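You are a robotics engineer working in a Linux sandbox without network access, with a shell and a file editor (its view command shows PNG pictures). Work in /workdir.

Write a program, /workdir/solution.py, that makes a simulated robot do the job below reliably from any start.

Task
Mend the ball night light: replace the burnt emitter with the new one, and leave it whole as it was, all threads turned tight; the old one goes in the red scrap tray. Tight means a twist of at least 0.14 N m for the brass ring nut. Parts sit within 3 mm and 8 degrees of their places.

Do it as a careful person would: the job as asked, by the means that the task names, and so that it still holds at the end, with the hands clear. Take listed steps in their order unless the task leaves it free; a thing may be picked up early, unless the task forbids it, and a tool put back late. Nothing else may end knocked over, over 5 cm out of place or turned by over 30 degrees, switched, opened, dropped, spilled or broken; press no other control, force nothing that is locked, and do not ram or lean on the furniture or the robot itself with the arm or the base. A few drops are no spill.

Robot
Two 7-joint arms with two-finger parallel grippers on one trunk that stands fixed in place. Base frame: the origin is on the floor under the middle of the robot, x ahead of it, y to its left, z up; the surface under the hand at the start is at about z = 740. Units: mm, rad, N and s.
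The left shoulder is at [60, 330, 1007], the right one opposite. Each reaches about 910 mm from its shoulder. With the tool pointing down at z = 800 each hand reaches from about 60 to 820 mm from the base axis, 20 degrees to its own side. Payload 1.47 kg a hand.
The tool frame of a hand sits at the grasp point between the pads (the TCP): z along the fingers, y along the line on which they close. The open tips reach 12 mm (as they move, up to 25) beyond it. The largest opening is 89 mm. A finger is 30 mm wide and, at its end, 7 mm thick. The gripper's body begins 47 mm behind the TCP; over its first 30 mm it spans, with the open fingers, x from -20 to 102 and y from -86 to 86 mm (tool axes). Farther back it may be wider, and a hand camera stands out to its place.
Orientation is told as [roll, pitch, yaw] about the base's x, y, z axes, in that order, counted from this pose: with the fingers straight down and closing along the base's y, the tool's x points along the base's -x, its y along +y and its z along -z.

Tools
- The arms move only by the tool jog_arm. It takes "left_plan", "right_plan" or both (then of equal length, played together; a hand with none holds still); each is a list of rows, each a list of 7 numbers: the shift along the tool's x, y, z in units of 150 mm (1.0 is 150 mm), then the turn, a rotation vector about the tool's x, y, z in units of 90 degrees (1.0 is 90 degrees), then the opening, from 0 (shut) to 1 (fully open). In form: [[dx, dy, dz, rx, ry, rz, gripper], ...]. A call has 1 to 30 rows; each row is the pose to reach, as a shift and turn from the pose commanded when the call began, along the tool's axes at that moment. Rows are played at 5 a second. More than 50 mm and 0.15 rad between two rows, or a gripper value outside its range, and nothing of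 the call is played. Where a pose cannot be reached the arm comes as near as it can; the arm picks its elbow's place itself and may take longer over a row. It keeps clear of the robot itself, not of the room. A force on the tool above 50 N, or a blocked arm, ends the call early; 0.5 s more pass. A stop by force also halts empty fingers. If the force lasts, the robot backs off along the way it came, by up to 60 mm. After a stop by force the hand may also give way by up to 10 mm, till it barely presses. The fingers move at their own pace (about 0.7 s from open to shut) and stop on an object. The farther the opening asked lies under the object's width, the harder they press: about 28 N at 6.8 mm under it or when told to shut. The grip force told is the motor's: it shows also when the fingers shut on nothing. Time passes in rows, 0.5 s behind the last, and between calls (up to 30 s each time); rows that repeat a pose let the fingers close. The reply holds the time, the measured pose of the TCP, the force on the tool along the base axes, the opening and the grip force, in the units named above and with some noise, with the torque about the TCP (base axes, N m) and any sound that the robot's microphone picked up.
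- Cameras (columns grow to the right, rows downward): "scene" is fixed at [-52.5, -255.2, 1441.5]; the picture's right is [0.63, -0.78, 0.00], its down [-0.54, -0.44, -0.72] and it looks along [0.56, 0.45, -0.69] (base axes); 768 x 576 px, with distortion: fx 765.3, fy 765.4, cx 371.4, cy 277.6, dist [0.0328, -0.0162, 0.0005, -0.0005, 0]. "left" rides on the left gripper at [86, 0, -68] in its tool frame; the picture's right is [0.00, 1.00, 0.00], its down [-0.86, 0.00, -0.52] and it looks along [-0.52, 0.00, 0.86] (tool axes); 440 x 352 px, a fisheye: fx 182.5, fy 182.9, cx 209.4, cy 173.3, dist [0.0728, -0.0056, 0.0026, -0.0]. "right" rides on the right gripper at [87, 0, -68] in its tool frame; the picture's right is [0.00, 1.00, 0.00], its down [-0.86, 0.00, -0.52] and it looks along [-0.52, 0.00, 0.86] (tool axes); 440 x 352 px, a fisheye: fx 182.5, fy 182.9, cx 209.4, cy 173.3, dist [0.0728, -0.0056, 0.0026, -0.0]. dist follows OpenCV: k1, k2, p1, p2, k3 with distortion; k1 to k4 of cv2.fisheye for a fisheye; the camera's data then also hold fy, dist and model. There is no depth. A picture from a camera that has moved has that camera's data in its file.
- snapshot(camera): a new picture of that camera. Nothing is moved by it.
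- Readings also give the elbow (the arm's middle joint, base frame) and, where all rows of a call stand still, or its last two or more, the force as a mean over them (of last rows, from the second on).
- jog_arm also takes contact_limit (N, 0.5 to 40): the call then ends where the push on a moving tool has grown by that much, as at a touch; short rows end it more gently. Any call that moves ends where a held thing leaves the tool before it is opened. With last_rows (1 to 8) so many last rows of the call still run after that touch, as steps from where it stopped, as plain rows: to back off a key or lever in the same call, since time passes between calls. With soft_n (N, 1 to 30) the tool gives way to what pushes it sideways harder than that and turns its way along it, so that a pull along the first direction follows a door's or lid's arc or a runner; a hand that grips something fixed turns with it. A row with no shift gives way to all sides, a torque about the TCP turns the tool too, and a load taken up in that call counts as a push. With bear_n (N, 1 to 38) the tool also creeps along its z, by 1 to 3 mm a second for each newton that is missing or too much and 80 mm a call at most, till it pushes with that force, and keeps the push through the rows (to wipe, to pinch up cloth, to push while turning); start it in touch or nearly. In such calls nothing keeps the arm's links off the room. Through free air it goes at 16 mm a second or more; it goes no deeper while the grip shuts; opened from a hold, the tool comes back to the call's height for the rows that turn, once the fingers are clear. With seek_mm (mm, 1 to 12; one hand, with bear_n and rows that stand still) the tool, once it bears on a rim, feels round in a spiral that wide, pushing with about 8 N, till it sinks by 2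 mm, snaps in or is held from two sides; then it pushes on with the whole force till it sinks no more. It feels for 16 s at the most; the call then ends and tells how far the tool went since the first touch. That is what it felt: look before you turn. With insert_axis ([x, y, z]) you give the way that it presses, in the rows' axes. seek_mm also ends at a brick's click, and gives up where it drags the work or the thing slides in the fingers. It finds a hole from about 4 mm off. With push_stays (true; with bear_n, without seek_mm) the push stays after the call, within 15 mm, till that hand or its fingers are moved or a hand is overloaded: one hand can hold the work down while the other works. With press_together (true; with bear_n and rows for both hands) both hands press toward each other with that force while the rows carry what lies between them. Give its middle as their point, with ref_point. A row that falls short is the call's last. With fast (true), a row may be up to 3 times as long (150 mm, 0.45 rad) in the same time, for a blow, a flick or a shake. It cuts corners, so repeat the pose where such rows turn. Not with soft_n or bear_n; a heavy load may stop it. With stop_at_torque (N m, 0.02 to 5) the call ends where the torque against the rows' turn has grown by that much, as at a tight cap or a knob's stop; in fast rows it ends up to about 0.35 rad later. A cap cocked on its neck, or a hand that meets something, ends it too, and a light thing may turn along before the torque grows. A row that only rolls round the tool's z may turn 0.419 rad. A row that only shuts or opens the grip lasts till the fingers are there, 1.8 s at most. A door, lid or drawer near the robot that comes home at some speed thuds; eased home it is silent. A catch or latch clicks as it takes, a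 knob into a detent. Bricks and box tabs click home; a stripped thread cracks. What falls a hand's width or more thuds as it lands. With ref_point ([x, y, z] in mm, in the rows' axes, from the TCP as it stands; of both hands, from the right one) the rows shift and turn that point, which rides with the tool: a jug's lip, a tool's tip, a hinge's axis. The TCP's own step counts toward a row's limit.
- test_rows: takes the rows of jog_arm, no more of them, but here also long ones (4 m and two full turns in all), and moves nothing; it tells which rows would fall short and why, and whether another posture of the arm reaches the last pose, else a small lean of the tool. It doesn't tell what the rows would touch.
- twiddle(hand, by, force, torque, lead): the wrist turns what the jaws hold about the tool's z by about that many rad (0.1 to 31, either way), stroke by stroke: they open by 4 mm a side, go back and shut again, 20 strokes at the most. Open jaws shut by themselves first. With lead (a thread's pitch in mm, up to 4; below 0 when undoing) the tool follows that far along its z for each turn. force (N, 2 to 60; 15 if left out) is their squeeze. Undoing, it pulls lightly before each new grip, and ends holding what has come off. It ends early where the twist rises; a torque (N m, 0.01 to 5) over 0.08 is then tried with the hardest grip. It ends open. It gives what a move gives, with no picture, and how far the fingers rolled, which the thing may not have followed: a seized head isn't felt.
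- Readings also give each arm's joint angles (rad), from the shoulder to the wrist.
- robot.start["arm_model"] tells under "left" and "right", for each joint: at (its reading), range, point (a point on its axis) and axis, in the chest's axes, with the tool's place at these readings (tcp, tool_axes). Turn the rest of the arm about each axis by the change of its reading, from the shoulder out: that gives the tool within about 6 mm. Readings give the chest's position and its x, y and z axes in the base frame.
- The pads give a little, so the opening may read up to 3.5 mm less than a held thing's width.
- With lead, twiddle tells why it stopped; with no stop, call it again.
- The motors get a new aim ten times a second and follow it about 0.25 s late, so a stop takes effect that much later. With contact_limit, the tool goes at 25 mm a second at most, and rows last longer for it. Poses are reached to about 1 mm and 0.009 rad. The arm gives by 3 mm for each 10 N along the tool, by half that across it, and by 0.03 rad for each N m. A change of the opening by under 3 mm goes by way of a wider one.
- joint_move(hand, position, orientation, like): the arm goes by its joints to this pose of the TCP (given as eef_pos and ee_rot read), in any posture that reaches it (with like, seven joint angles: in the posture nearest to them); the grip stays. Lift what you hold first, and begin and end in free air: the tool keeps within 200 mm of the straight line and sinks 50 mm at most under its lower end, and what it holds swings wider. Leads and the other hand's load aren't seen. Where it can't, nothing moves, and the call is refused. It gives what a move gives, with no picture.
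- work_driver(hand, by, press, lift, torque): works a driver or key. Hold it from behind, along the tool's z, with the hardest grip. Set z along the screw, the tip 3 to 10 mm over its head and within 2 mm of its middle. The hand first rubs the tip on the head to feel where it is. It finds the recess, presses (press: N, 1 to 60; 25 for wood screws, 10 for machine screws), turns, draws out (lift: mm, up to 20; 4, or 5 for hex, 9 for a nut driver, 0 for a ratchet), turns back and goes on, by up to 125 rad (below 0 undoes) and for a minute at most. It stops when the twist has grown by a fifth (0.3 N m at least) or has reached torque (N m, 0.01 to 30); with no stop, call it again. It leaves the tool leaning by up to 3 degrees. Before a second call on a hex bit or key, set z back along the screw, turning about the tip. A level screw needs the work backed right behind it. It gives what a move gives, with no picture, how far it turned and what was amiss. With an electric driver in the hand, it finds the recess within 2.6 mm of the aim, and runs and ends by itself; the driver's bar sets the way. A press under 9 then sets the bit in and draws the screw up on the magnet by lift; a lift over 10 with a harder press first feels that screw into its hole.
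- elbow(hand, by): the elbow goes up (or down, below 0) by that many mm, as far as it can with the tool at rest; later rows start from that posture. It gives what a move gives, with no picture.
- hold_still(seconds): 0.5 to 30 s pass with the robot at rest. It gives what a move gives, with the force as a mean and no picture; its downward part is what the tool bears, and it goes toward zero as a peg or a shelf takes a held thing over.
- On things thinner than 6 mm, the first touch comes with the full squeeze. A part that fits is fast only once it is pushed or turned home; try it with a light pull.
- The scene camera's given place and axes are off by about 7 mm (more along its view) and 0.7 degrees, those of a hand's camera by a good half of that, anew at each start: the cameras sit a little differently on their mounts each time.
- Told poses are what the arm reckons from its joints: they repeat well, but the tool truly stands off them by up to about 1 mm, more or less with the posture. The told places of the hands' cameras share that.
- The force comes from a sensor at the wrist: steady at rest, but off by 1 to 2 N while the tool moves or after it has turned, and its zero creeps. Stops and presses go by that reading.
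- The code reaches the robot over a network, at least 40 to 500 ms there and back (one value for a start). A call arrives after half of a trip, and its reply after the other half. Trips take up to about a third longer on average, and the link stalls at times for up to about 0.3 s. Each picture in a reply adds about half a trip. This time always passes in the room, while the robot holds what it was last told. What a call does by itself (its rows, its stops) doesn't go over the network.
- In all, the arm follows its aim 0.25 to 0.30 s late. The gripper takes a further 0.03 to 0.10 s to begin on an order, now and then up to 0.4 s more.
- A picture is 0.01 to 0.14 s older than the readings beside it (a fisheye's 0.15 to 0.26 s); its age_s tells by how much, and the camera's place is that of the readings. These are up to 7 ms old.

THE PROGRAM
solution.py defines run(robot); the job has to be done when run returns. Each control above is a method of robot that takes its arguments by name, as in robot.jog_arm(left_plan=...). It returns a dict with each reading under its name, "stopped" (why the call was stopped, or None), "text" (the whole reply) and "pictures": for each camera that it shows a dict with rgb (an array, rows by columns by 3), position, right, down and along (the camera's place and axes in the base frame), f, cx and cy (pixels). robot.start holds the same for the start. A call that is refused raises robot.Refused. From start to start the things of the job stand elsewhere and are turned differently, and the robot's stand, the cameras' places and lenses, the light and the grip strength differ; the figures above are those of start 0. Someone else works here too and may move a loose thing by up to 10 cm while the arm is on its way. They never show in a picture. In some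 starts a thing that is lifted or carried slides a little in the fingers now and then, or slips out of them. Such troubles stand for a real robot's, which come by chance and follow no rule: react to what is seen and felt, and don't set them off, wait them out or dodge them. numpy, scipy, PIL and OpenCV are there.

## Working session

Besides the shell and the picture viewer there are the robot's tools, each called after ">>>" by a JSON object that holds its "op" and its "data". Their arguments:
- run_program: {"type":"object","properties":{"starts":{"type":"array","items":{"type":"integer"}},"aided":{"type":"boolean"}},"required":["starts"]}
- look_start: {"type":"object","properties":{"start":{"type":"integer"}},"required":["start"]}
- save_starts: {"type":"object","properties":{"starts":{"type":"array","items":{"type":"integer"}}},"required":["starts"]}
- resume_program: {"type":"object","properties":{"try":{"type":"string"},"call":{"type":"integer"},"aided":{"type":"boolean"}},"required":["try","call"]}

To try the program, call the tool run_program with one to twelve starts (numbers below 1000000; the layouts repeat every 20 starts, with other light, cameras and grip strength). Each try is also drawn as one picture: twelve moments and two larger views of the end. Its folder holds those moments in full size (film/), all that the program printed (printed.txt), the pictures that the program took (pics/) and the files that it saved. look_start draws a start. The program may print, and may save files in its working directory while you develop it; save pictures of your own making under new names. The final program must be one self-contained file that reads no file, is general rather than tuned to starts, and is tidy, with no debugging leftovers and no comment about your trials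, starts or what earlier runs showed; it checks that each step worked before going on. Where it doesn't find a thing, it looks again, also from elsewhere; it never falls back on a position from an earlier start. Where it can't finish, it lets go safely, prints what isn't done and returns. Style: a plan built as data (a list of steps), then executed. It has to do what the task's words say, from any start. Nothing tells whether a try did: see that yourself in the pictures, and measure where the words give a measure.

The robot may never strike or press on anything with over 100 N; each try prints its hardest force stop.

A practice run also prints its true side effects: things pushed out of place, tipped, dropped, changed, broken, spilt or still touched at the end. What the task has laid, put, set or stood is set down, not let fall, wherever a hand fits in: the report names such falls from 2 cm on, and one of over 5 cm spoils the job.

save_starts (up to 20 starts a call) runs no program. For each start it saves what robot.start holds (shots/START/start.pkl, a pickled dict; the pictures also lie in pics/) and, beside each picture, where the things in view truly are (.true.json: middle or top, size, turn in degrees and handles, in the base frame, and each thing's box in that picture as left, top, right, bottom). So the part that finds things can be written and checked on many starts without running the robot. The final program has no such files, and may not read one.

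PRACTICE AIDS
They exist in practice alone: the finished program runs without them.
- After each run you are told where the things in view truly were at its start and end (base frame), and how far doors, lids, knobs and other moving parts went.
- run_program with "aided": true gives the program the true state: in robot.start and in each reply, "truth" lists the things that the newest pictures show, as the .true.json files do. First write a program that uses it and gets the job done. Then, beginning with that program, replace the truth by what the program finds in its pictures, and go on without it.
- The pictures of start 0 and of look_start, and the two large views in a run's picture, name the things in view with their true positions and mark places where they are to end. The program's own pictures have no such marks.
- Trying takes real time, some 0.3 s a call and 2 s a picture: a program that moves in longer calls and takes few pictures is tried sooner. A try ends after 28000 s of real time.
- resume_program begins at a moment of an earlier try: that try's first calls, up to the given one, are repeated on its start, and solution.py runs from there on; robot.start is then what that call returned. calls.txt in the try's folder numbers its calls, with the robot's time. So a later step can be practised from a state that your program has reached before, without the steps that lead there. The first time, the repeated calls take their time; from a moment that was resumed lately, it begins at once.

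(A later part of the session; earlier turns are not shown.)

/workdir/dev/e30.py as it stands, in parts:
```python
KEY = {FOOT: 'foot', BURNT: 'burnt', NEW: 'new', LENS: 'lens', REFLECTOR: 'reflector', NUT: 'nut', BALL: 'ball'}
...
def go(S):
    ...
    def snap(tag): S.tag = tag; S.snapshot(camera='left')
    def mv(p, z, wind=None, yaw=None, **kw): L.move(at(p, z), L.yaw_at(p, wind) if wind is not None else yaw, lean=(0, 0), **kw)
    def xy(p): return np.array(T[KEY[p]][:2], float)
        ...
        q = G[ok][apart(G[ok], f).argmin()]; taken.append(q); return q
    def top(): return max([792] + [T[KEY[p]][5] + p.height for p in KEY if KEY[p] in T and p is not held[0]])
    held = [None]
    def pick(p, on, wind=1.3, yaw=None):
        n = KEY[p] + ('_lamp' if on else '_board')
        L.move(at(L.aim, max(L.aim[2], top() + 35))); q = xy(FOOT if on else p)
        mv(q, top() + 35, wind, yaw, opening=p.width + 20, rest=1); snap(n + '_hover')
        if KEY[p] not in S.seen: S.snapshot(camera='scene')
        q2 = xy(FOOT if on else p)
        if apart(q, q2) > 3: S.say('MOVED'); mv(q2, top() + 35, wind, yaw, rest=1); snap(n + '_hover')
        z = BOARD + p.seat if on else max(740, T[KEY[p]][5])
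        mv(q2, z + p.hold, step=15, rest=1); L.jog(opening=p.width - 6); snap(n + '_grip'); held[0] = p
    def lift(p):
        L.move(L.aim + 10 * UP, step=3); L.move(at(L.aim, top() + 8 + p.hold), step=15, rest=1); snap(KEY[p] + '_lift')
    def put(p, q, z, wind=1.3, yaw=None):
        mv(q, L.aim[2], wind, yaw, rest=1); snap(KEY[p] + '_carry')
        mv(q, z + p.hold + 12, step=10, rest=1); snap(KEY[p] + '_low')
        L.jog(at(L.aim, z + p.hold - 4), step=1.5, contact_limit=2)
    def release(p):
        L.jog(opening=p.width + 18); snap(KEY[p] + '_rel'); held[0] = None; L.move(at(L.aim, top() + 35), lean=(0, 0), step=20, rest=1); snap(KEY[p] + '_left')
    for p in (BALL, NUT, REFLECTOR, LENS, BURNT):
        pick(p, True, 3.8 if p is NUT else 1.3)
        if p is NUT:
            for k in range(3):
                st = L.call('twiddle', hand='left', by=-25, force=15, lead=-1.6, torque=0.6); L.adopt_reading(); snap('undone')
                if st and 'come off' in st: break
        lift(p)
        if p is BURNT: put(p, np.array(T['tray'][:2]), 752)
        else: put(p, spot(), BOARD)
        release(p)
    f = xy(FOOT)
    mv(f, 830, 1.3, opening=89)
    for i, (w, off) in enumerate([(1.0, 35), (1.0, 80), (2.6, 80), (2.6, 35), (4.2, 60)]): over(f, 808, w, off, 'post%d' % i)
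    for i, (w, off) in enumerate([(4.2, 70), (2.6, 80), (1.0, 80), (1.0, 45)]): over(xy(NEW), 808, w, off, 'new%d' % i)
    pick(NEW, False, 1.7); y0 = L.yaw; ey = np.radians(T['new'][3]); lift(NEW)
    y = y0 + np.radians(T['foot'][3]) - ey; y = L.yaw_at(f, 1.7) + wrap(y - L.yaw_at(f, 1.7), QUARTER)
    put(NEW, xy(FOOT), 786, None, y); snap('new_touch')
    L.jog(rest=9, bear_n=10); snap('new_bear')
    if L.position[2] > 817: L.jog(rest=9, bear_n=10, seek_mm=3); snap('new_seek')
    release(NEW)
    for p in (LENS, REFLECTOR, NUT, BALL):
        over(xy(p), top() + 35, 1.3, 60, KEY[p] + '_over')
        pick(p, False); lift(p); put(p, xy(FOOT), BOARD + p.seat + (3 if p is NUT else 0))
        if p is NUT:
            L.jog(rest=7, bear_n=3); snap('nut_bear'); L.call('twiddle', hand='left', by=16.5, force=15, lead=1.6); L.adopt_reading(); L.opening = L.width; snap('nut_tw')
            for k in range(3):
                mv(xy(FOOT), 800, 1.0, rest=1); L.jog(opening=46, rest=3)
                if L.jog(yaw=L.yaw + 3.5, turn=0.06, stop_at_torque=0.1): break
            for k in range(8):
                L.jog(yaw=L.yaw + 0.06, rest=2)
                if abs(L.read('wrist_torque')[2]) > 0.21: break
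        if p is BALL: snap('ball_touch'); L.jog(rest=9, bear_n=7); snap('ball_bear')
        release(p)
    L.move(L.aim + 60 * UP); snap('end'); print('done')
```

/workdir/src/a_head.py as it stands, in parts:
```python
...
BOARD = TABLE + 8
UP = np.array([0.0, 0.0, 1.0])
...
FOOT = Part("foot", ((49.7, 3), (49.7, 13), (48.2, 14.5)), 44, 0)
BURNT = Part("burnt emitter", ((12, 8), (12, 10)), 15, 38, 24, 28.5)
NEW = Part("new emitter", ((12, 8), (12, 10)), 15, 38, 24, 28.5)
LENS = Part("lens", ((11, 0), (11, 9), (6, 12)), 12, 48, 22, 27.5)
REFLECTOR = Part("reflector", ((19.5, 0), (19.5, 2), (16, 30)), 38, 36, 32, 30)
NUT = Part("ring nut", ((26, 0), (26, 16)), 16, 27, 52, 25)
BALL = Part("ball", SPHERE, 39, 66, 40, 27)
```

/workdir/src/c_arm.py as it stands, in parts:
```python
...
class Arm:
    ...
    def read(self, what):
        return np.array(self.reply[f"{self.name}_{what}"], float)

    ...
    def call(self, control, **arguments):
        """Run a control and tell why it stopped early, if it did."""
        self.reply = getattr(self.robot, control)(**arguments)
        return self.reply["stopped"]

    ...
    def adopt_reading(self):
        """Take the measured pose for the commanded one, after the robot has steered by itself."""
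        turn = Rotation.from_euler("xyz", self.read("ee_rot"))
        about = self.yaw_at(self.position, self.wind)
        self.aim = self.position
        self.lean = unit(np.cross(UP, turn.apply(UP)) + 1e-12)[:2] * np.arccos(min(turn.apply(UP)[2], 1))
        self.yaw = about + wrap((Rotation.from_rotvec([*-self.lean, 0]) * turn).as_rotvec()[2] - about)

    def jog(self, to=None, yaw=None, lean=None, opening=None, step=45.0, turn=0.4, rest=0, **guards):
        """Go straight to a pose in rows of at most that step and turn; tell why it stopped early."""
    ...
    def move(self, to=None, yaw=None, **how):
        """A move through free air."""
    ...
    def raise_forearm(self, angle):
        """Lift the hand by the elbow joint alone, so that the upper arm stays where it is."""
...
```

```bash
cd /workdir; cat > dev/lg.sh <<'E'
#!/bin/bash
# compact log view: truth changes, stops, guards
grep -E "^      T|snap|\['|\{|MOVED|elbow|#" $1/log.txt | sed -E "s/ (go|run)\/[a-z_\/]*snap//; s/ r -?[0-9.,-]+ F/ F/; s/ j7 [-0-9.]+//; s/stopped: stopped in row [0-9]+ \(left hand\): //; s/^      T/ T/" | awk '/ snap /{s=$1" "$3; next} /^ T/{if(s){printf "\n%s:",s; s=""}; printf "%s;",substr($0,3); next} {printf "\n%s",substr($0,1,190)}'
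echo
E
chmod +x dev/lg.sh; dev/lg.sh runs/017_start21
```

```text
elbow [45.1, -353.9, 1303.0] [  43.1 -353.8 1303. ]
21 go/lift/move  l t32.4 350.4,53,851.1 F 0.3,0.4,-0.1 Tz 0.0 w 39.6 g 9.3  ['heard: pop']
23 ball_lift: ball 351 53 849 -104 0 829;
25 ball_carry: ball 442 126 849 -89 0 830;
27 ball_low: ball 442 127 780 -89 0 760;
28 go/put  l t40.6 442.1,126.7,775.4 F 0.4,-0.2,0.3 Tz 0.0 w 39.6 g 9.7 {'contact_limit': 2} ['stopped in row 10 (left hand): the force on the tool changed by as much as was asked; the comma
30 ball_rel: ball 442 127 768 -89 0 748;
39 go twiddle l t122.2 349.1,53.9,803.9 F 0,-0.3,0 Tz 0.0 w 64.8 g 0.0 {'by': -25, 'force': 15, 'lead': -1.6, 'torque': 0.6} ['fingers rolled: -15.359', 'strokes: 6']
40 undone: foot 349 54 770 -103 0 748; reflector 349 54 803 -103 0 784; nut 349 54 787 49 0 779;
41 go twiddle l t154.8 347.5,54.4,810 F 0.1,-0.6,-1.3 Tz 0.0 w 50.4 g 21.2 {'by': -25, 'force': 15, 'lead': -1.6, 'torque': 0.6} ['fingers rolled: -6.283', 'strokes: 3', 'stopped: it has com
42 undone: foot 347 54 770 -105 0 748; reflector 348 54 803 -105 0 784; nut 348 54 794 30 1 785;
45 nut_lift: nut 348 53 840 30 1 831;
48 nut_carry: nut 372 -61 839 98 1 831;
50 nut_low: nut 372 -62 769 98 1 761;
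51 go/put  l t173.1 371.9,-61.7,772.3 F 0.2,0,0.2 Tz 0.0 w 50.4 g 10.5 {'contact_limit': 2} ['stopped in row 11 (left hand): the force on the tool changed by as much as was asked; the comman
53 nut_rel: nut 373 -61 756 98 0 748;
64 reflector_lift: reflector 347 54 819 -105 0 800;
66 reflector_carry: foot 352 88 770 -106 0 748; reflector 376 169 817 -84 23 788; burnt 353 89 795 -105 10 785;
68 reflector_low: lens 417 213 754 -48 180 748; reflector 377 169 776 -85 23 748;
69 go/put  l t191.1 377.5,170.3,785.7 F -0.1,0.3,-0.3 Tz 0.02 w 31.0 g 10.1 {'contact_limit': 2} ['stopped in row 5 (left hand): the force on the tool changed by as much as was asked; the co
71 reflector_rel: reflector 371 163 767 -87 0 748;
88 go/put  l t209.9 436.8,-105.4,772.8 F 0,0,0.1 Tz -0.01 w 15.5 g 0.1 {'contact_limit': 2} ['stopped in row 11 (left hand): the force on the tool changed by as much as was asked; the comman
98 burnt_lamp_grip: burnt 353 89 794 -106 7 785;
99 go/lift/move  l t220.5 352.1,88.1,825.1 F 0,0,-0.6 Tz -0.01 w 24.1 g 12.1  ['heard: pop']
101 burnt_lift: burnt 353 89 807 -106 5 798;
103 burnt_carry: burnt 508 -18 808 -104 5 799;
105 burnt_low: burnt 508 -17 772 -104 5 764;
106 go/put  l t228.6 507,-17.7,780.6 F 0,0.3,-0.1 Tz -0.01 w 24.1 g 12.1 {'contact_limit': 2} ['stopped in row 11 (left hand): the force on the tool changed by as much as was asked; the comm
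108 burnt_rel: burnt 508 -17 759 -104 0 752;
135 new_board_grip: new 352 -175 756 156 0 748;
138 new_lift: new 352 -175 807 156 0 800;
140 new_carry: new 352 88 807 164 0 800;
142 new_low: new 353 88 805 164 0 798;
143 go/put  l t271.7 352.6,88.2,821.5 F 0,0.1,-0.3 Tz 0.0 w 23.8 g 11.7 {'contact_limit': 2} ['stopped in row 5 (left hand): the force on the tool changed by as much as was asked; the comman
144 new_touch: new 352 88 800 164 1 793;
145 go  l t274.6 352.5,87.9,813.3 F -3.4,3.5,9.7 Tz 0.01 w 23.8 g 11.2 {'bear_n': 10} ['heard: snap']
146 new_bear: new 352 88 793 163 0 786;
161 lens_lift: lens 417 214 816 -48 180 810;
163 lens_carry: lens 352 88 816 -70 179 810;
166 go/put  l t295.4 352.5,87.9,826.7 F 0,-0.2,0.5 Tz 0.0 w 21.2 g 11.0 {'contact_limit': 2} ['stopped in row 8 (left hand): the force on the tool changed by as much as was asked; the comman
168 lens_rel: lens 354 80 804 -66 154 792;
181 reflector_lift: reflector 371 163 831 -87 0 812;
183 reflector_carry: lens 341 50 775 -6 90 761; reflector 352 88 830 -99 0 811;
185 reflector_low: reflector 352 88 815 -99 0 796;
186 go/put  l t314.9 352.4,88,814.3 F 0.1,0,0.4 Tz 0.01 w 31.3 g 10.0 {'contact_limit': 2} ['stopped in row 10 (left hand): the force on the tool changed by as much as was asked; the command
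188 reflector_rel: reflector 352 88 803 -99 0 784;
201 nut_lift: nut 373 -61 838 98 0 830;
203 nut_carry: nut 352 89 838 110 0 830;
205 nut_low: nut 352 89 799 110 0 790;
206 go/put  l t335.8 352.2,88.1,804.6 F -0.1,-0.2,0.1 Tz -0.02 w 50.0 g 9.4 {'contact_limit': 2} ['stopped in row 9 (left hand): the force on the tool changed by as much as was asked; the co
207 go  l t338.1 352.2,88.1,804.5 F -0.9,0.6,2.8 Tz -0.02 w 50.0 g 9.5 {'bear_n': 3} 
208 nut_bear: nut 352 88 788 110 0 780;
209 go twiddle l t400.6 352,89.7,803.3 F -0.1,-0.2,0 Tz -0.01 w 74.9 g 0.1 {'by': 16.5, 'force': 15, 'lead': 1.6} ['fingers rolled: 16.493', 'strokes: 6']
210 nut_tw: foot 352 89 770 -106 0 748; lens 251 -3 746 73 180 740; reflector 352 89 803 -99 0 784; new 352 89 793 163 0 786; nut 352 89 784 -116 0 776; ball 442 126 768 -89 0 748;
213 go  l t411 352.5,89.3,800.9 F 1.8,1.6,2 Tz 0.0 w 50.4 g 8.0 {'stop_at_torque': 0.1} 
214 go  l t417.5 352.6,89.8,800.9 F 2.1,2.8,2.8 Tz -0.03 w 50.4 g 8.6 {'stop_at_torque': 0.1} 
217 go  l t432.2 352.6,89.2,800.6 F 0.4,-0.4,0.1 Tz 0.01 w 50.4 g 8.2 {'stop_at_torque': 0.1} 
218 go  l t439.1 352.6,89.7,800.9 F 1.9,2.5,2.5 Tz -0.03 w 50.4 g 8.8 {'stop_at_torque': 0.1} 
221 go  l t453.6 352.2,89.3,800.4 F 0.7,-0.1,0.3 Tz -0.02 w 50.4 g 8.5 {'stop_at_torque': 0.1} 
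222 go  l t460.1 352.6,89.7,800.7 F 1.6,2.7,1.9 Tz -0.03 w 50.0 g 8.2 {'stop_at_torque': 0.1} 
232 nut_rel: nut 352 89 785 111 0 777; burnt 508 -18 759 -104 0 752; board 404 11 748 -84 0 740; tray 507 -19 759 89 0 748;
242 ball_board_grip: ball 442 126 770 -89 1 750;
245 ball_lift: ball 442 125 851 -89 1 831;
247 ball_carry: ball 352 89 852 -100 1 832;
249 ball_low: ball 352 89 848 -100 1 828;
250 go/put  l t495.9 352.4,88.9,838.8 F 0.3,0.1,0 Tz 0.0 w 39.6 g 9.1 {'contact_limit': 2} ['heard: snap', 'stopped in row 11 (left hand): the force on the tool changed by as much as was ask
251 ball_touch: reflector 352 89 803 -99 1 784; ball 352 89 834 -100 1 814;
252 go  l t498.8 353.1,88.6,838.6 F -1.5,0.8,6.2 Tz 0.01 w 39.6 g 9.6 {'bear_n': 7} 
253 ball_bear: reflector 353 89 803 -99 1 784; ball 353 88 834 -100 1 814;
255 ball_rel: reflector 352 89 803 -99 0 784; ball 352 89 834 -100 0 814;
```

```bash
cd /workdir && dev/lg.sh runs/017_start23;  dev/lg.sh runs/017_start28
```

```text
elbow [66.9, -319.9, 1303.9] [  66.9 -319.9 1303.9]
21 go/lift/move  l t32.1 392.9,108.1,851.6 F 0.1,-0.3,-0.1 Tz 0.01 w 39.6 g 13.9  ['heard: pop']
23 ball_lift: ball 393 108 849 -53 0 830;
25 ball_carry: ball 410 225 849 -36 0 830;
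27 ball_low: ball 409 225 779 -36 0 759;
28 go/put  l t40.5 410.2,225.1,775 F 0.4,0.2,0.1 Tz 0.01 w 39.6 g 14.1 {'contact_limit': 2} ['stopped in row 10 (left hand): the force on the tool changed by as much as was asked; the comman
30 ball_rel: ball 410 225 768 -36 0 748;
39 go twiddle l t116 392.3,108.3,803.7 F 0,0,0 Tz -0.01 w 65.5 g 0.0 {'by': -25, 'force': 15, 'lead': -1.6, 'torque': 0.6} ['fingers rolled: -14.661', 'strokes: 6']
40 undone: foot 392 108 770 -53 0 748; nut 392 108 787 67 0 779;
41 go twiddle l t190.6 392.3,109.9,811.6 F 0.4,0.1,-1 Tz -0.01 w 50.4 g 23.0 {'by': -25, 'force': 15, 'lead': -1.6, 'torque': 0.6} ['fingers rolled: -15.533', 'strokes: 6', 'stopped: it has 
42 undone: foot 392 109 770 108 0 748; reflector 392 109 803 104 0 784; nut 392 110 792 -141 0 784;
45 nut_lift: nut 392 109 837 -141 0 829;
48 nut_carry: nut 493 169 836 -21 0 828;
50 nut_low: nut 493 169 766 -21 0 758;
51 go/put  l t207.4 493.2,168.9,775.1 F 0.2,-0.2,-0.2 Tz 0.0 w 50.4 g 14.4 {'contact_limit': 2} ['stopped in row 9 (left hand): the force on the tool changed by as much as was asked; the com
53 nut_rel: nut 493 169 756 -21 0 748;
64 reflector_lift: reflector 392 109 819 104 0 800;
66 reflector_carry: lens 425 218 754 -174 180 748; reflector 488 247 817 140 24 790; ball 377 281 767 105 157 739; burnt 393 110 794 108 7 785;
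68 reflector_low: reflector 488 247 777 140 24 750; ball 377 282 767 105 158 740;
69 go/put  l t225.6 488.9,249.1,785.8 F 0,0.1,0 Tz 0.0 w 30.8 g 14.2 {'contact_limit': 2} ['stopped in row 5 (left hand): the force on the tool changed by as much as was asked; the commanded
71 reflector_rel: reflector 484 238 767 139 0 748;
86 go/put/mv/move  l t240.8 360.9,282.1,804.8 F -0.9,0.4,3.3 Tz 0.0 w 16.1 g 0.0  ['stops so far: 1, the hardest at 50 N', 'stopped in row 6 (left hand): the force on the tool passed its lim
    mv(q, z + p.hold + 12, step=10, rest=1); snap(KEY[p] + '_low')
    raise Trouble(f"the {self.name} arm was stopped: {stopped}")
87 : ball 372 284 767 108 171 744;

elbow [68.2, -360.9, 1302.9] [  68.  -356.  1303.1]
21 go/lift/move  l t37.7 501.4,27.4,851.4 F 0.5,-0.2,-0.1 Tz 0.01 w 39.6 g 13.7  ['heard: pop']
23 ball_lift: ball 501 27 849 -113 0 830;
25 ball_carry: ball 407 100 849 -112 0 829;
27 ball_low: ball 408 101 779 -112 1 759;
28 go/put  l t48 408.5,100.7,775.2 F 0,-0.2,0.3 Tz 0.01 w 39.6 g 13.3 {'contact_limit': 2} ['stopped in row 10 (left hand): the force on the tool changed by as much as was asked; the command
30 ball_rel: ball 408 101 768 -112 0 748;
39 go twiddle l t127.5 501.4,26.7,803.3 F -0.2,-0.1,0.3 Tz 0.0 w 65.2 g 0.0 {'by': -25, 'force': 15, 'lead': -1.6, 'torque': 0.6} ['fingers rolled: -15.184', 'strokes: 6']
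40 undone: nut 501 27 787 37 0 779;
41 go twiddle l t192.3 502.2,27.4,807 F 0,-0.1,0.2 Tz 0.0 w 66.0 g 0.2 {'by': -25, 'force': 15, 'lead': -1.6, 'torque': 0.6} ['fingers rolled: -12.566', 'strokes: 5']
42 undone: foot 501 28 770 45 0 748; reflector 501 28 803 41 0 784; nut 501 28 788 18 0 780;
43 go twiddle l t211.4 501.4,35.1,814.1 F 0.1,-0.1,-0.9 Tz 0.0 w 50.4 g 28.0 {'by': -25, 'force': 15, 'lead': -1.6, 'torque': 0.6} ['fingers rolled: -3.142', 'strokes: 2', 'stopped: it has c
44 undone: foot 503 35 770 176 0 748; reflector 503 34 803 169 0 784; nut 503 35 795 -162 1 786;
47 nut_lift: reflector 503 35 803 168 0 784; nut 502 35 837 -162 1 828;
50 nut_carry: nut 502 -82 836 -104 1 828;
52 nut_low: nut 502 -82 766 -104 1 758;
53 go/put  l t232.3 501.3,-83.2,775.7 F 0,-0.2,0.3 Tz 0.0 w 50.4 g 14.2 {'contact_limit': 2} ['stopped in row 9 (left hand): the force on the tool changed by as much as was asked; the comman
55 nut_rel: nut 502 -82 756 -104 0 748;
66 reflector_lift: reflector 502 35 819 168 0 799;
68 reflector_carry: foot 419 25 770 -166 0 748; lens 353 7 754 108 180 748; reflector 385 21 819 165 15 793;
    mv(q, z + p.hold + 12, step=10, rest=1); snap(KEY[p] + '_low')
    raise Trouble(f"the {self.name} arm does not reach {np.round(commanded[:3])}")
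70 : reflector 377 10 789 162 35 757; burnt 418 24 795 -165 12 785;
71 : reflector 377 10 789 162 34 757;
```

```bash
cd /workdir
python - <<'E'
s=open('dev/e30.py').read()
s=s.replace("    def top(): return max([792] + [T[KEY[p]][5] + p.height for p in KEY if KEY[p] in T and p is not held[0]])","    fitted = {BURNT, LENS, REFLECTOR, NUT, BALL}\n    def top(): return max([792] + [BOARD + p.seat + p.height for p in fitted])")
s=s.replace("snap(n + '_grip'); held[0] = p","snap(n + '_grip'); held[0] = p; fitted.discard(p)").replace("p.width - 6","p.width - 8")
s=s.replace("pick(p, True, 3.8 if p is NUT else 1.3)","pick(p, True, 1.2)")
s=s.replace("""            for k in range(3):
                st = L.call('twiddle', hand='left', by=-25, force=15, lead=-1.6, torque=0.6); L.adopt_reading(); snap('undone')
                if st and 'come off' in st: break
""","""            y0 = L.yaw
            for k in range(5):
                if k: L.jog(opening=62); L.jog(L.aim + 0.5 * UP, yaw=y0 + 3.9); L.move(yaw=y0); L.jog(opening=44)
                L.jog(L.aim - 0.5 * UP)
                for j in range(2): L.jog(L.aim + 2.05 * 1.5 / 6.283 * UP, L.yaw + 2.05)
                snap('undo')
""")
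s=s.replace("""L.call('twiddle', hand='left', by=16.5, force=15, lead=1.6); L.adopt_reading(); L.opening = L.width; snap('nut_tw')
            for k in range(3):
                mv(xy(FOOT), 800, 1.0, rest=1); L.jog(opening=46, rest=3)
                if L.jog(yaw=L.yaw + 3.5, turn=0.06, stop_at_torque=0.1): break
            for k in range(8):
                L.jog(yaw=L.yaw + 0.06, rest=2)""","""y0 = L.yaw
            for k in range(7):
                L.jog(opening=62); snap('do'); L.move(yaw=y0 + 4); L.jog(opening=44)
                if any(L.jog(L.aim - 2 * 1.5 / 6.283 * UP, yaw=L.yaw - 2, turn=0.14 if k < 4 else 0.07, stop_at_torque=0.1) for j in range(2)): break
            for k in range(8):
                L.jog(yaw=L.yaw - 0.06, rest=2)""")
s=s.replace("    release(NEW)\n","    fitted.add(NEW); release(NEW)\n").replace("snap('ball_bear')\n        release(p)","snap('ball_bear')\n        fitted.add(p); release(p)")
open('dev/e30.py','w').write(s)
s=open('src/c_arm.py').read()
s=s.replace('''        return self.reply["stopped"]''','''        return self.reply.get("stopped")''')
open('src/c_arm.py','w').write(s)
E
cat src/a_head.py src/c_arm.py src/y_log.py dev/e30.py > solution.py; python -c "import solution"; sed -i 's/s\/^      T\/ T\/"/s\/^      T\/ T\/; s\/stopped in row [0-9]+ .left hand.: (the )?\/\/; s\/force on the tool changed by as much as was asked.*\/TOUCH\/; s\/; the commanded.*\/\/"/' dev/lg.sh; dev/lg.sh runs/017_start28 | head -8; grep -o "the commanded[^']*" -h runs/01[1-6]*/printed.txt runs/017*/printed.txt | sort | uniq -c
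```

```text
elbow [68.2, -360.9, 1302.9] [  68.  -356.  1303.1]
21 go/lift/move  l t37.7 501.4,27.4,851.4 F 0.5,-0.2,-0.1 Tz 0.01 w 39.6 g 13.7  ['heard: pop']
23 ball_lift: ball 501 27 849 -113 0 830;
25 ball_carry: ball 407 100 849 -112 0 829;
27 ball_low: ball 408 101 779 -112 1 759;
28 go/put  l t48 408.5,100.7,775.2 F 0,-0.2,0.3 Tz 0.01 w 39.6 g 13.3 {'contact_limit': 2} ['TOUCH
30 ball_rel: ball 408 101 768 -112 0 748;
      1 the commanded pose is now the measured one
```

>>> {"op": "run_program", "data": {"starts": [21,23,28,25,26,27,29,30,31,33,34,36], "aided": true}}

```text
start 21: the program ran to its end; ended at 406 s after 302 calls; force stops 0; side effects: none; picture: runs/018_start21/film.png
truly, at the start (base frame, mm): night light foot middle [350.0, 53.0, 770.0], turned -104.0 degrees; silver reflector middle [350.0, 53.0, 803.0], turned -104.0 degrees; new emitter middle [352.0, -175.0, 755.0], turned 156.0 degrees; brass ring nut middle [350.0, 53.0, 783.0], turned -104.0 degrees; night light ball middle [350.0, 53.0, 834.0], turned -104.0 degrees; red scrap tray top [507.0, -18.0, 752.0], turned 89.0 degrees; green project board middle [404.0, 12.0, 748.0], turned -84.0 degrees; red scrap tray middle [507.0, -18.0, 759.0], turned 89.0 degrees; night light leaflet middle [719.0, -3.0, 873.0], turned -99.0 degrees
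truly, at the end (base frame, mm): night light foot middle [349.0, 53.0, 770.0], turned -104.0 degrees; silver reflector middle [350.0, 53.0, 803.0], turned -98.0 degrees; brass ring nut middle [349.0, 53.0, 783.0], turned 102.0 degrees; night light ball middle [350.0, 53.0, 834.0], turned -99.0 degrees; burnt emitter middle [507.0, -19.0, 759.0], turned -92.0 degrees; red scrap tray top [507.0, -19.0, 752.0], turned 89.0 degrees; green project board middle [404.0, 11.0, 748.0], turned -84.0 degrees; red scrap tray middle [507.0, -19.0, 759.0], turned 89.0 degrees; night light leaflet middle [719.0, -3.0, 873.0], turned -99.0 degrees
done

start 23: the program ran to its end; ended at 410 s after 300 calls; force stops 0; side effects: none; picture: runs/018_start23/film.png
truly, at the start (base frame, mm): night light foot middle [393.0, 108.0, 770.0], turned -53.0 degrees; silver reflector middle [393.0, 108.0, 803.0], turned -53.0 degrees; new emitter middle [521.0, 58.0, 755.0], turned 55.0 degrees; brass ring nut middle [393.0, 108.0, 783.0], turned -53.0 degrees; night light ball middle [393.0, 108.0, 834.0], turned -53.0 degrees; red scrap tray top [480.0, -36.0, 752.0], turned 123.0 degrees; red scrap tray middle [480.0, -36.0, 759.0], turned 123.0 degrees; green project board middle [445.0, 137.0, 748.0], turned -87.0 degrees; night light leaflet middle [737.0, 33.0, 873.0], turned -82.0 degrees
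truly, at the end (base frame, mm): night light foot middle [392.0, 108.0, 770.0], turned -53.0 degrees; silver reflector middle [393.0, 108.0, 803.0], turned -47.0 degrees; brass ring nut middle [392.0, 108.0, 783.0], turned 177.0 degrees; night light ball middle [393.0, 108.0, 834.0], turned -47.0 degrees; burnt emitter middle [481.0, -36.0, 759.0], turned -55.0 degrees; red scrap tray top [481.0, -36.0, 752.0], turned 123.0 degrees; green project board middle [446.0, 136.0, 748.0], turned -87.0 degrees; red scrap tray middle [481.0, -36.0, 759.0], turned 123.0 degrees; night light leaflet middle [737.0, 33.0, 873.0], turned -82.0 degrees
done

start 28: the program ran to its end; ended at 334 s after 213 calls; force stops 0; side effects: none; picture: runs/018_start28/film.png
truly, at the start (base frame, mm): night light foot middle [501.0, 27.0, 770.0], turned -113.0 degrees; silver reflector middle [501.0, 27.0, 803.0], turned -113.0 degrees; new emitter middle [281.0, -39.0, 747.0], turned 59.0 degrees; brass ring nut middle [501.0, 27.0, 783.0], turned -113.0 degrees; night light ball middle [501.0, 27.0, 834.0], turned -113.0 degrees; red scrap tray top [401.0, -133.0, 752.0], turned -35.0 degrees; red scrap tray middle [401.0, -133.0, 759.0], turned -35.0 degrees; green project board middle [447.0, 79.0, 748.0], turned -92.0 degrees; night light leaflet middle [735.0, 99.0, 873.0], turned -79.0 degrees
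truly, at the end (base frame, mm): night light foot middle [501.0, 27.0, 770.0], turned -113.0 degrees; frosted lens middle [501.0, 27.0, 802.0], turned -107.0 degrees; silver reflector middle [509.0, 146.0, 767.0], turned -73.0 degrees; new emitter middle [501.0, 27.0, 793.0], turned 67.0 degrees; brass ring nut middle [384.0, 1.0, 756.0], turned 100.0 degrees; night light ball middle [407.0, 100.0, 768.0], turned -107.0 degrees; burnt emitter middle [400.0, -133.0, 759.0], turned -126.0 degrees; red scrap tray top [401.0, -133.0, 752.0], turned -35.0 degrees; green project board middle [447.0, 79.0, 748.0], turned -92.0 degrees; night light leaflet middle [735.0, 99.0, 873.0], turned -79.0 degrees; red scrap tray middle [401.0, -133.0, 759.0], turned -35.0 degrees
ble(f"the {self.name} arm was stopped: {stopped}")
<run_path>.Trouble: the left arm was stopped: stopped in row 5 (left hand): the held thing left the tool; the commanded pose is now the measured one

start 25: the program ran to its end; ended at 196 s after 154 calls; force stops 0; side effects: none; picture: runs/018_start25/film.png
truly, at the start (base frame, mm): night light foot middle [408.0, 99.0, 770.0], turned -109.0 degrees; silver reflector middle [408.0, 99.0, 803.0], turned -109.0 degrees; new emitter middle [316.0, -144.0, 755.0], turned -91.0 degrees; brass ring nut middle [408.0, 99.0, 783.0], turned -109.0 degrees; night light ball middle [408.0, 99.0, 834.0], turned -109.0 degrees; red scrap tray top [416.0, -34.0, 752.0], turned 139.0 degrees; red scrap tray middle [416.0, -34.0, 759.0], turned 139.0 degrees; green project board middle [379.0, 62.0, 748.0], turned -91.0 degrees; night light leaflet middle [706.0, 143.0, 873.0], turned -78.0 degrees
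truly, at the end (base frame, mm): night light foot middle [407.0, 100.0, 770.0], turned -109.0 degrees; frosted lens middle [463.0, 271.0, 754.0], turned -78.0 degrees; silver reflector middle [298.0, -27.0, 767.0], turned -125.0 degrees; new emitter middle [316.0, -144.0, 755.0], turned -91.0 degrees; brass ring nut middle [371.0, 212.0, 756.0], turned 129.0 degrees; night light ball middle [299.0, 53.0, 768.0], turned -119.0 degrees; burnt emitter middle [418.0, -34.0, 759.0], turned -115.0 degrees; red scrap tray middle [417.0, -34.0, 759.0], turned 139.0 degrees; green project board middle [379.0, 62.0, 748.0], turned -91.0 degrees
^^^^^^^^
  File "solution.py", line 173, in move
    raise Trouble(f"the {self.name} arm does not reach {np.round(commanded[:3])}")
<run_path>.Trouble: the left arm does not reach [ 246. -143.  808.]

start 26: the program ran to its end; ended at 384 s after 305 calls; force stops 0; side effects: none; picture: runs/018_start26/film.png
truly, at the start (base frame, mm): night light foot middle [452.0, 63.0, 770.0], turned -83.0 degrees; silver reflector middle [452.0, 63.0, 803.0], turned -83.0 degrees; new emitter middle [348.0, 91.0, 755.0], turned -104.0 degrees; brass ring nut middle [452.0, 63.0, 783.0], turned -83.0 degrees; night light ball middle [452.0, 63.0, 834.0], turned -83.0 degrees; red scrap tray top [348.0, -105.0, 752.0], turned 160.0 degrees; green project board middle [420.0, 96.0, 748.0], turned -95.0 degrees; red scrap tray middle [348.0, -105.0, 759.0], turned 160.0 degrees; night light leaflet middle [730.0, 28.0, 873.0], turned -78.0 degrees
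truly, at the end (base frame, mm): night light foot middle [451.0, 64.0, 770.0], turned -83.0 degrees; silver reflector middle [451.0, 64.0, 803.0], turned -76.0 degrees; brass ring nut middle [451.0, 64.0, 783.0], turned 145.0 degrees; night light ball middle [451.0, 64.0, 834.0], turned -77.0 degrees; burnt emitter middle [348.0, -103.0, 759.0], turned -99.0 degrees; red scrap tray top [348.0, -103.0, 752.0], turned 159.0 degrees; green project board middle [420.0, 97.0, 748.0], turned -95.0 degrees; red scrap tray middle [348.0, -103.0, 759.0], turned 159.0 degrees; night light leaflet middle [730.0, 28.0, 873.0], turned -78.0 degrees
done

start 27: the program ran to its end; ended at 335 s after 282 calls; force stops 0; side effects: none; picture: runs/018_start27/film.png
truly, at the start (base frame, mm): night light foot middle [402.0, 93.0, 770.0], turned -114.0 degrees; silver reflector middle [402.0, 93.0, 803.0], turned -114.0 degrees; new emitter middle [281.0, -30.0, 755.0], turned 7.0 degrees; brass ring nut middle [402.0, 93.0, 783.0], turned -114.0 degrees; night light ball middle [402.0, 93.0, 834.0], turned -114.0 degrees; red scrap tray top [330.0, -137.0, 752.0], turned -18.0 degrees; red scrap tray middle [330.0, -137.0, 759.0], turned -18.0 degrees; green project board middle [391.0, 53.0, 748.0], turned -99.0 degrees; night light leaflet middle [730.0, 144.0, 873.0], turned -89.0 degrees
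truly, at the end (base frame, mm): night light foot middle [401.0, 94.0, 770.0], turned -115.0 degrees; silver reflector middle [401.0, 94.0, 803.0], turned -108.0 degrees; brass ring nut middle [401.0, 94.0, 787.0], turned -117.0 degrees; night light ball middle [401.0, 94.0, 834.0], turned -108.0 degrees; burnt emitter middle [382.0, -97.0, 763.0], turned -115.0 degrees; red scrap tray top [350.0, -94.0, 752.0], turned -27.0 degrees; green project board middle [391.0, 53.0, 748.0], turned -99.0 degrees; red scrap tray middle [350.0, -94.0, 759.0], turned -27.0 degrees; night light leaflet middle [730.0, 144.0, 873.0], turned -89.0 degrees
done

start 29: the program ran to its end; ended at 387 s after 301 calls; force stops 0; side effects: none; picture: runs/018_start29/film.png
truly, at the start (base frame, mm): night light foot middle [375.0, 98.0, 770.0], turned -100.0 degrees; silver reflector middle [375.0, 98.0, 803.0], turned -100.0 degrees; new emitter middle [502.0, 88.0, 755.0], turned 22.0 degrees; brass ring nut middle [375.0, 98.0, 783.0], turned -100.0 degrees; night light ball middle [375.0, 98.0, 834.0], turned -100.0 degrees; red scrap tray top [373.0, -114.0, 752.0], turned -35.0 degrees; red scrap tray middle [373.0, -114.0, 759.0], turned -35.0 degrees; green project board middle [428.0, 101.0, 748.0], turned -92.0 degrees; night light leaflet middle [687.0, 103.0, 873.0], turned -92.0 degrees
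truly, at the end (base frame, mm): night light foot middle [374.0, 99.0, 770.0], turned -100.0 degrees; silver reflector middle [374.0, 99.0, 803.0], turned -94.0 degrees; brass ring nut middle [374.0, 99.0, 783.0], turned 131.0 degrees; night light ball middle [374.0, 99.0, 834.0], turned -94.0 degrees; burnt emitter middle [373.0, -114.0, 759.0], turned -112.0 degrees; red scrap tray top [373.0, -114.0, 752.0], turned -35.0 degrees; green project board middle [428.0, 100.0, 748.0], turned -92.0 degrees; red scrap tray middle [373.0, -114.0, 759.0], turned -35.0 degrees; night light leaflet middle [687.0, 103.0, 873.0], turned -92.0 degrees
done

start 30: the program ran to its end; ended at 481 s after 301 calls; force stops 0; side effects: none; picture: runs/018_start30/film.png
truly, at the start (base frame, mm): night light foot middle [436.0, 116.0, 770.0], turned -149.0 degrees; silver reflector middle [436.0, 116.0, 803.0], turned -149.0 degrees; new emitter middle [322.0, -148.0, 747.0], turned -23.0 degrees; brass ring nut middle [436.0, 116.0, 783.0], turned -149.0 degrees; night light ball middle [436.0, 116.0, 834.0], turned -149.0 degrees; red scrap tray top [422.0, -137.0, 752.0], turned 24.0 degrees; red scrap tray middle [422.0, -137.0, 759.0], turned 24.0 degrees; green project board middle [466.0, 88.0, 748.0], turned -90.0 degrees
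truly, at the end (base frame, mm): night light foot middle [437.0, 116.0, 770.0], turned -148.0 degrees; frosted lens middle [462.0, 197.0, 754.0], turned -128.0 degrees; silver reflector middle [437.0, 116.0, 803.0], turned -143.0 degrees; new emitter middle [324.0, -151.0, 747.0], turned -23.0 degrees; brass ring nut middle [437.0, 116.0, 783.0], turned 76.0 degrees; night light ball middle [608.0, 24.0, 760.0], turned -84.0 degrees; burnt emitter middle [418.0, -71.0, 759.0], turned -160.0 degrees; red scrap tray top [425.0, -90.0, 752.0], turned 14.0 degrees; green project board middle [467.0, 88.0, 748.0], turned -90.0 degrees; red scrap tray middle [425.0, -90.0, 759.0], turned 14.0 degrees; night light leaflet middle [764.0, -35.0, 873.0], turned -86.0 degrees
done

start 31: the program ran to its end; ended at 268 s after 181 calls; force stops 0; side effects: none; picture: runs/018_start31/film.png
truly, at the start (base frame, mm): night light foot middle [455.0, 65.0, 770.0], turned -102.0 degrees; silver reflector middle [455.0, 65.0, 803.0], turned -102.0 degrees; new emitter middle [336.0, 48.0, 755.0], turned -126.0 degrees; brass ring nut middle [455.0, 65.0, 783.0], turned -102.0 degrees; night light ball middle [455.0, 65.0, 834.0], turned -102.0 degrees; red scrap tray top [462.0, -82.0, 752.0], turned -90.0 degrees; red scrap tray middle [462.0, -82.0, 759.0], turned -90.0 degrees; night light leaflet middle [681.0, 126.0, 873.0], turned -93.0 degrees; green project board middle [412.0, 108.0, 748.0], turned -90.0 degrees
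truly, at the end (base frame, mm): night light foot middle [455.0, 67.0, 770.0], turned -100.0 degrees; frosted lens middle [382.0, 218.0, 754.0], turned -80.0 degrees; silver reflector middle [362.0, -31.0, 767.0], turned -111.0 degrees; new emitter middle [455.0, 67.0, 793.0], turned -100.0 degrees; brass ring nut middle [453.0, 188.0, 756.0], turned 139.0 degrees; night light ball middle [361.0, 140.0, 768.0], turned -97.0 degrees; burnt emitter middle [462.0, -82.0, 759.0], turned -106.0 degrees; red scrap tray top [462.0, -82.0, 752.0], turned -90.0 degrees; green project board middle [412.0, 108.0, 748.0], turned -90.0 degrees; red scrap tray middle [462.0, -82.0, 759.0], turned -90.0 degrees; night light leaflet middle [681.0, 126.0, 873.0], turned -93.0 degrees
^^^^^^^^^^^
  File "solution.py", line 173, in move
    raise Trouble(f"the {self.name} arm does not reach {np.round(commanded[:3])}")
<run_path>.Trouble: the left arm does not reach [455.  66. 836.]

start 33: the program ran to its end; ended at 479 s after 306 calls; force stops 0; side effects: none; picture: runs/018_start33/film.png
truly, at the start (base frame, mm): night light foot middle [442.0, 135.0, 770.0], turned -72.0 degrees; silver reflector middle [442.0, 135.0, 803.0], turned -72.0 degrees; new emitter middle [298.0, 64.0, 747.0], turned 176.0 degrees; brass ring nut middle [442.0, 135.0, 783.0], turned -72.0 degrees; night light ball middle [442.0, 135.0, 834.0], turned -72.0 degrees; red scrap tray top [408.0, -99.0, 752.0], turned -179.0 degrees; red scrap tray middle [408.0, -99.0, 759.0], turned -179.0 degrees; green project board middle [473.0, 123.0, 748.0], turned -90.0 degrees; night light leaflet middle [743.0, 87.0, 873.0], turned -100.0 degrees
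truly, at the end (base frame, mm): night light foot middle [442.0, 135.0, 770.0], turned -72.0 degrees; silver reflector middle [442.0, 135.0, 803.0], turned -65.0 degrees; brass ring nut middle [442.0, 135.0, 783.0], turned 152.0 degrees; night light ball middle [442.0, 135.0, 834.0], turned -66.0 degrees; burnt emitter middle [437.0, -181.0, 747.0], turned 173.0 degrees; red scrap tray top [419.0, -69.0, 752.0], turned -178.0 degrees; green project board middle [473.0, 123.0, 748.0], turned -90.0 degrees; red scrap tray middle [419.0, -69.0, 759.0], turned -178.0 degrees; night light leaflet middle [743.0, 87.0, 873.0], turned -100.0 degrees
done

start 34: the program ran to its end; ended at 492 s after 303 calls; force stops 0; side effects: none; picture: runs/018_start34/film.png
truly, at the start (base frame, mm): night light foot middle [371.0, 16.0, 770.0], turned -112.0 degrees; silver reflector middle [371.0, 16.0, 803.0], turned -112.0 degrees; new emitter middle [243.0, -191.0, 747.0], turned 16.0 degrees; brass ring nut middle [371.0, 16.0, 783.0], turned -112.0 degrees; night light ball middle [371.0, 16.0, 834.0], turned -112.0 degrees; red scrap tray top [521.0, -29.0, 752.0], turned -46.0 degrees; green project board middle [412.0, 8.0, 748.0], turned -90.0 degrees; red scrap tray middle [521.0, -29.0, 759.0], turned -46.0 degrees; night light leaflet middle [723.0, -46.0, 873.0], turned -87.0 degrees
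truly, at the end (base frame, mm): night light foot middle [371.0, 16.0, 770.0], turned -115.0 degrees; silver reflector middle [371.0, 15.0, 803.0], turned -109.0 degrees; brass ring nut middle [371.0, 16.0, 783.0], turned 111.0 degrees; night light ball middle [371.0, 15.0, 834.0], turned -114.0 degrees; burnt emitter middle [521.0, -30.0, 759.0], turned -99.0 degrees; red scrap tray top [521.0, -29.0, 752.0], turned -46.0 degrees; green project board middle [412.0, 8.0, 748.0], turned -90.0 degrees; red scrap tray middle [521.0, -29.0, 759.0], turned -46.0 degrees; night light leaflet middle [723.0, -46.0, 873.0], turned -87.0 degrees
done

start 36: the program ran to its end; ended at 232 s after 182 calls; force stops 0; side effects: none; picture: runs/018_start36/film.png
truly, at the start (base frame, mm): night light foot middle [533.0, 97.0, 770.0], turned -57.0 degrees; silver reflector middle [533.0, 97.0, 803.0], turned -57.0 degrees; new emitter middle [619.0, 4.0, 755.0], turned -93.0 degrees; brass ring nut middle [533.0, 97.0, 783.0], turned -57.0 degrees; night light ball middle [533.0, 97.0, 834.0], turned -57.0 degrees; red scrap tray top [559.0, -110.0, 752.0], turned -32.0 degrees; red scrap tray middle [559.0, -110.0, 759.0], turned -32.0 degrees; green project board middle [570.0, 90.0, 748.0], turned -85.0 degrees
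truly, at the end (base frame, mm): night light foot middle [533.0, 97.0, 770.0], turned -56.0 degrees; frosted lens middle [559.0, 218.0, 754.0], turned -38.0 degrees; silver reflector middle [624.0, 175.0, 767.0], turned -42.0 degrees; new emitter middle [533.0, 97.0, 794.0], turned -56.0 degrees; brass ring nut middle [501.0, -15.0, 756.0], turned 171.0 degrees; night light ball middle [481.0, 202.0, 768.0], turned -42.0 degrees; burnt emitter middle [559.0, -111.0, 759.0], turned -66.0 degrees; red scrap tray top [559.0, -110.0, 752.0], turned -32.0 degrees; green project board middle [570.0, 90.0, 748.0], turned -85.0 degrees; red scrap tray middle [559.0, -110.0, 759.0], turned -32.0 degrees; night light leaflet middle [893.0, 15.0, 873.0], turned -104.0 degrees
^^^^^^^^^^^
  File "solution.py", line 173, in move
    raise Trouble(f"the {self.name} arm does not reach {np.round(commanded[:3])}")
<run_path>.Trouble: the left arm does not reach [532.  97. 836.]
```

```bash
cd /workdir; for s in 25 31 36 28; do echo "== $s"; grep -E "^[0-9]" runs/018_start$s/log.txt | grep -v snap | tail -3 | cut -c1-230; done; echo; for s in 27 30 33; do echo "== $s"; dev/lg.sh runs/018_start$s | grep -E "tray" | sed -E 's/^([0-9]+ [a-z_0-9]*:).*(tray[^;]*;).*/\1 \2/' | tr '\n' ' '; echo; done; dev/lg.sh runs/018_start28 | tail -7|cut -c1-150; dev/lg.sh runs/018_start27 | grep -A9 nut_low | tail -10 | cut -c1-200; dev/lg.sh runs/018_start30 | grep -E "new|lens|ball" | tail -14 | cut -c1-130
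```

```text
== 25
148 go/over/mv/move  l t190 391.9,131.3,807.8 r 0.003,-0.002,2.012 F -1.5,2.6,-0.2 Tz 0.0 w 88.8 g 0.0 j7 -0.4  
150 go/over/mv/move  l t193.3 354.1,72.5,808.2 r -0.002,0.002,-2.67 F -1.6,3.6,0 Tz 0.0 w 88.8 g 0.0 j7 1.3  
152 go/over/mv/move  l t195.5 260.3,-115.5,807.9 r 0.003,-0.002,-3.094 F -1.9,3.8,0 Tz 0.0 w 88.8 g 0.0 j7 2.0  
== 31
173 go/put  l t260.1 454.9,66.8,821.1 r 0.003,0.002,1.358 F 0.9,-0.4,0 Tz 0.0 w 24.2 g 22.5 j7 -0.5 {'contact_limit': 2} ['stopped in row 5 (left hand): the force on the tool changed by as much as was asked; the commanded pose now
177 go/release  l t265.3 454.9,66.1,813.8 r 0.003,0,1.356 F 0.2,0.1,0 Tz 0.0 w 41.7 g 0.1 j7 -0.5  
179 go/release/move  l t267.1 454.5,66.7,830.7 r 0.003,0,1.356 F 0.1,0.2,0 Tz -0.01 w 41.7 g 0.1 j7 -0.5  
== 36
174 go/put  l t226.3 532,97.3,820.6 r -0.004,-0.002,1.798 F -0.2,-0.3,-0.2 Tz 0.0 w 24.0 g 25.2 j7 -1.1 {'contact_limit': 2} ['stopped in row 6 (left hand): the force on the tool changed by as much as was asked; the commanded pose
178 go/release  l t230.6 532.2,97.1,813.7 r -0.002,0,1.798 F 0.2,-0.1,0 Tz 0.0 w 42.4 g 0.0 j7 -1.1  
180 go/release/move  l t231.9 533.4,97.5,831 r -0.002,0,1.798 F 0.1,0,0 Tz 0.0 w 42.4 g 0.1 j7 -1.1  
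== 28
208 go/pick  l t327.9 509.1,146.3,777.8 r 0.002,0.004,0.911 F 0.1,-0.2,-0.2 Tz -0.01 w 32.0 g 24.9 j7 -2.3  
210 go/lift/move  l t330.2 508.8,146.1,787.7 r 0.002,0.004,0.911 F -0.1,0.1,-0.5 Tz 0.0 w 32.0 g 24.6 j7 -2.3  
211 go/lift/move  l t333 509,146.3,846.4 r 0,0.002,0.911 F -0.2,-0.1,-0.2 Tz -0.01 w 23.6 g 0.1 j7 -2.2  ['stopped in row 5 (left hand): the held thing left the tool; the commanded pose is now the measured one']

== 27
139 burnt_rel: tray 330 -136 759 -18 0 748; 141 burnt_left: tray 330 -137 805 -18 0 794; 144 post0: tray 350 -94 759 -27 0 748; 
== 30
50 undo: tray 423 -137 759 24 0 748; 140 burnt_left: tray 422 -137 806 24 0 795; 143 post0: tray 425 -81 759 19 0 748; 284 ball_board_grip: tray 419 -65 783 14 56 748; 287 ball_lift: tray 425 -90 759 14 0 748; 
== 33
141 burnt_left: tray 408 -99 806 -179 1 794; 144 post0: tray 419 -69 759 -178 0 748; 
196 lens_low: lens 501 26 816 -107 0 810;
197 go/put  l t314.3 500.6,26.6,820.5 F 0.1,0.1,0.5 Tz -0.01 w 21.6 g 22.4 {'contact_limit': 2} ['TOUCH
199 lens_rel: lens 501 27 802 -107 0 796;
211 go/lift/move  l t333 509,146.3,846.4 F -0.2,-0.1,-0.2 Tz -0.01 w 23.6 g 0.1  ['held thing left the tool
    L.move(L.aim + 10 * UP, step=3); L.move(at(L.aim, top() + 8 + p.hold), step=15, rest=1); snap(KEY[p] + '_lift')
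    raise Trouble(f"the {self.name} arm was stopped: {stopped}")
212 : reflector 509 146 767 -73 0 748;
236 nut_low: reflector 402 95 803 -107 1 784; nut 402 96 798 111 0 790;
237 go/put  l t279.8 401.5,93.5,808.1 F -0.3,-0.3,-1.4 Tz 0.0 w 50.4 g 16.6 {'contact_limit': 2} ['TOUCH
238 go  l t282 401.4,93.5,805 F -2.7,-0.4,0.5 Tz 0.01 w 50.0 g 16.6 {'bear_n': 3} 
239 nut_bear: foot 401 94 770 -114 0 748; reflector 402 94 803 -107 0 784; new 401 94 793 67 0 786; nut 401 94 788 115 0 780;
244 go/<genexpr>  l t291.4 402.1,93.5,804.2 F -0.1,0,0.3 Tz -0.06 w 51.6 g 27.1 {'stop_at_torque': 0.1} 
245 go/<genexpr>  l t297 401.3,93.9,803.8 F 0.1,-0.4,-0.5 Tz 0.05 w 51.6 g 27.7 {'stop_at_torque': 0.1} ['torque grew by the amount asked
255 nut_rel: foot 401 94 770 -115 0 748; reflector 401 95 803 -108 0 784; nut 401 94 787 -117 0 779; board 391 53 748 -99 0 740;
265 ball_board_grip: ball 353 202 769 -97 1 749;
268 ball_lift: ball 354 201 851 -97 1 831;
270 ball_carry: ball 400 96 851 -108 1 831;
168 new_lift: new 324 -151 747 -23 0 740;
176 new_bear: reflector 517 28 767 -146 0 748;
188 lens_board_grip: lens 461 197 754 -128 0 748;
252 do: nut 436 116 786 -27 0 778; ball 428 -3 768 -155 0 748;
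258 do: foot 437 116 770 -148 0 748; lens 462 197 754 -128 0 748; nut 437 116 785 103 0 777;
284 ball_board_grip: ball 428 -4 768 -155 18 743; burnt 414 -55 767 -162 56 752; tray 419 -65 783 14 56 748;
287 ball_lift: ball 427 -5 846 -155 18 821; burnt 418 -71 759 -160 0 752; tray 425 -90 759 14 0 748;
289 ball_carry: ball 436 114 846 -143 19 821;
291 ball_low: ball 436 114 842 -142 18 817;
293 ball_touch: ball 436 113 842 -142 18 817;
295 ball_bear: ball 437 113 842 -142 18 816;
297 ball_rel: ball 446 108 840 -138 47 808;
299 ball_left: reflector 437 116 803 -143 0 784; ball 607 23 760 -86 142 728;
301 end: ball 608 24 760 -84 142 729;
```

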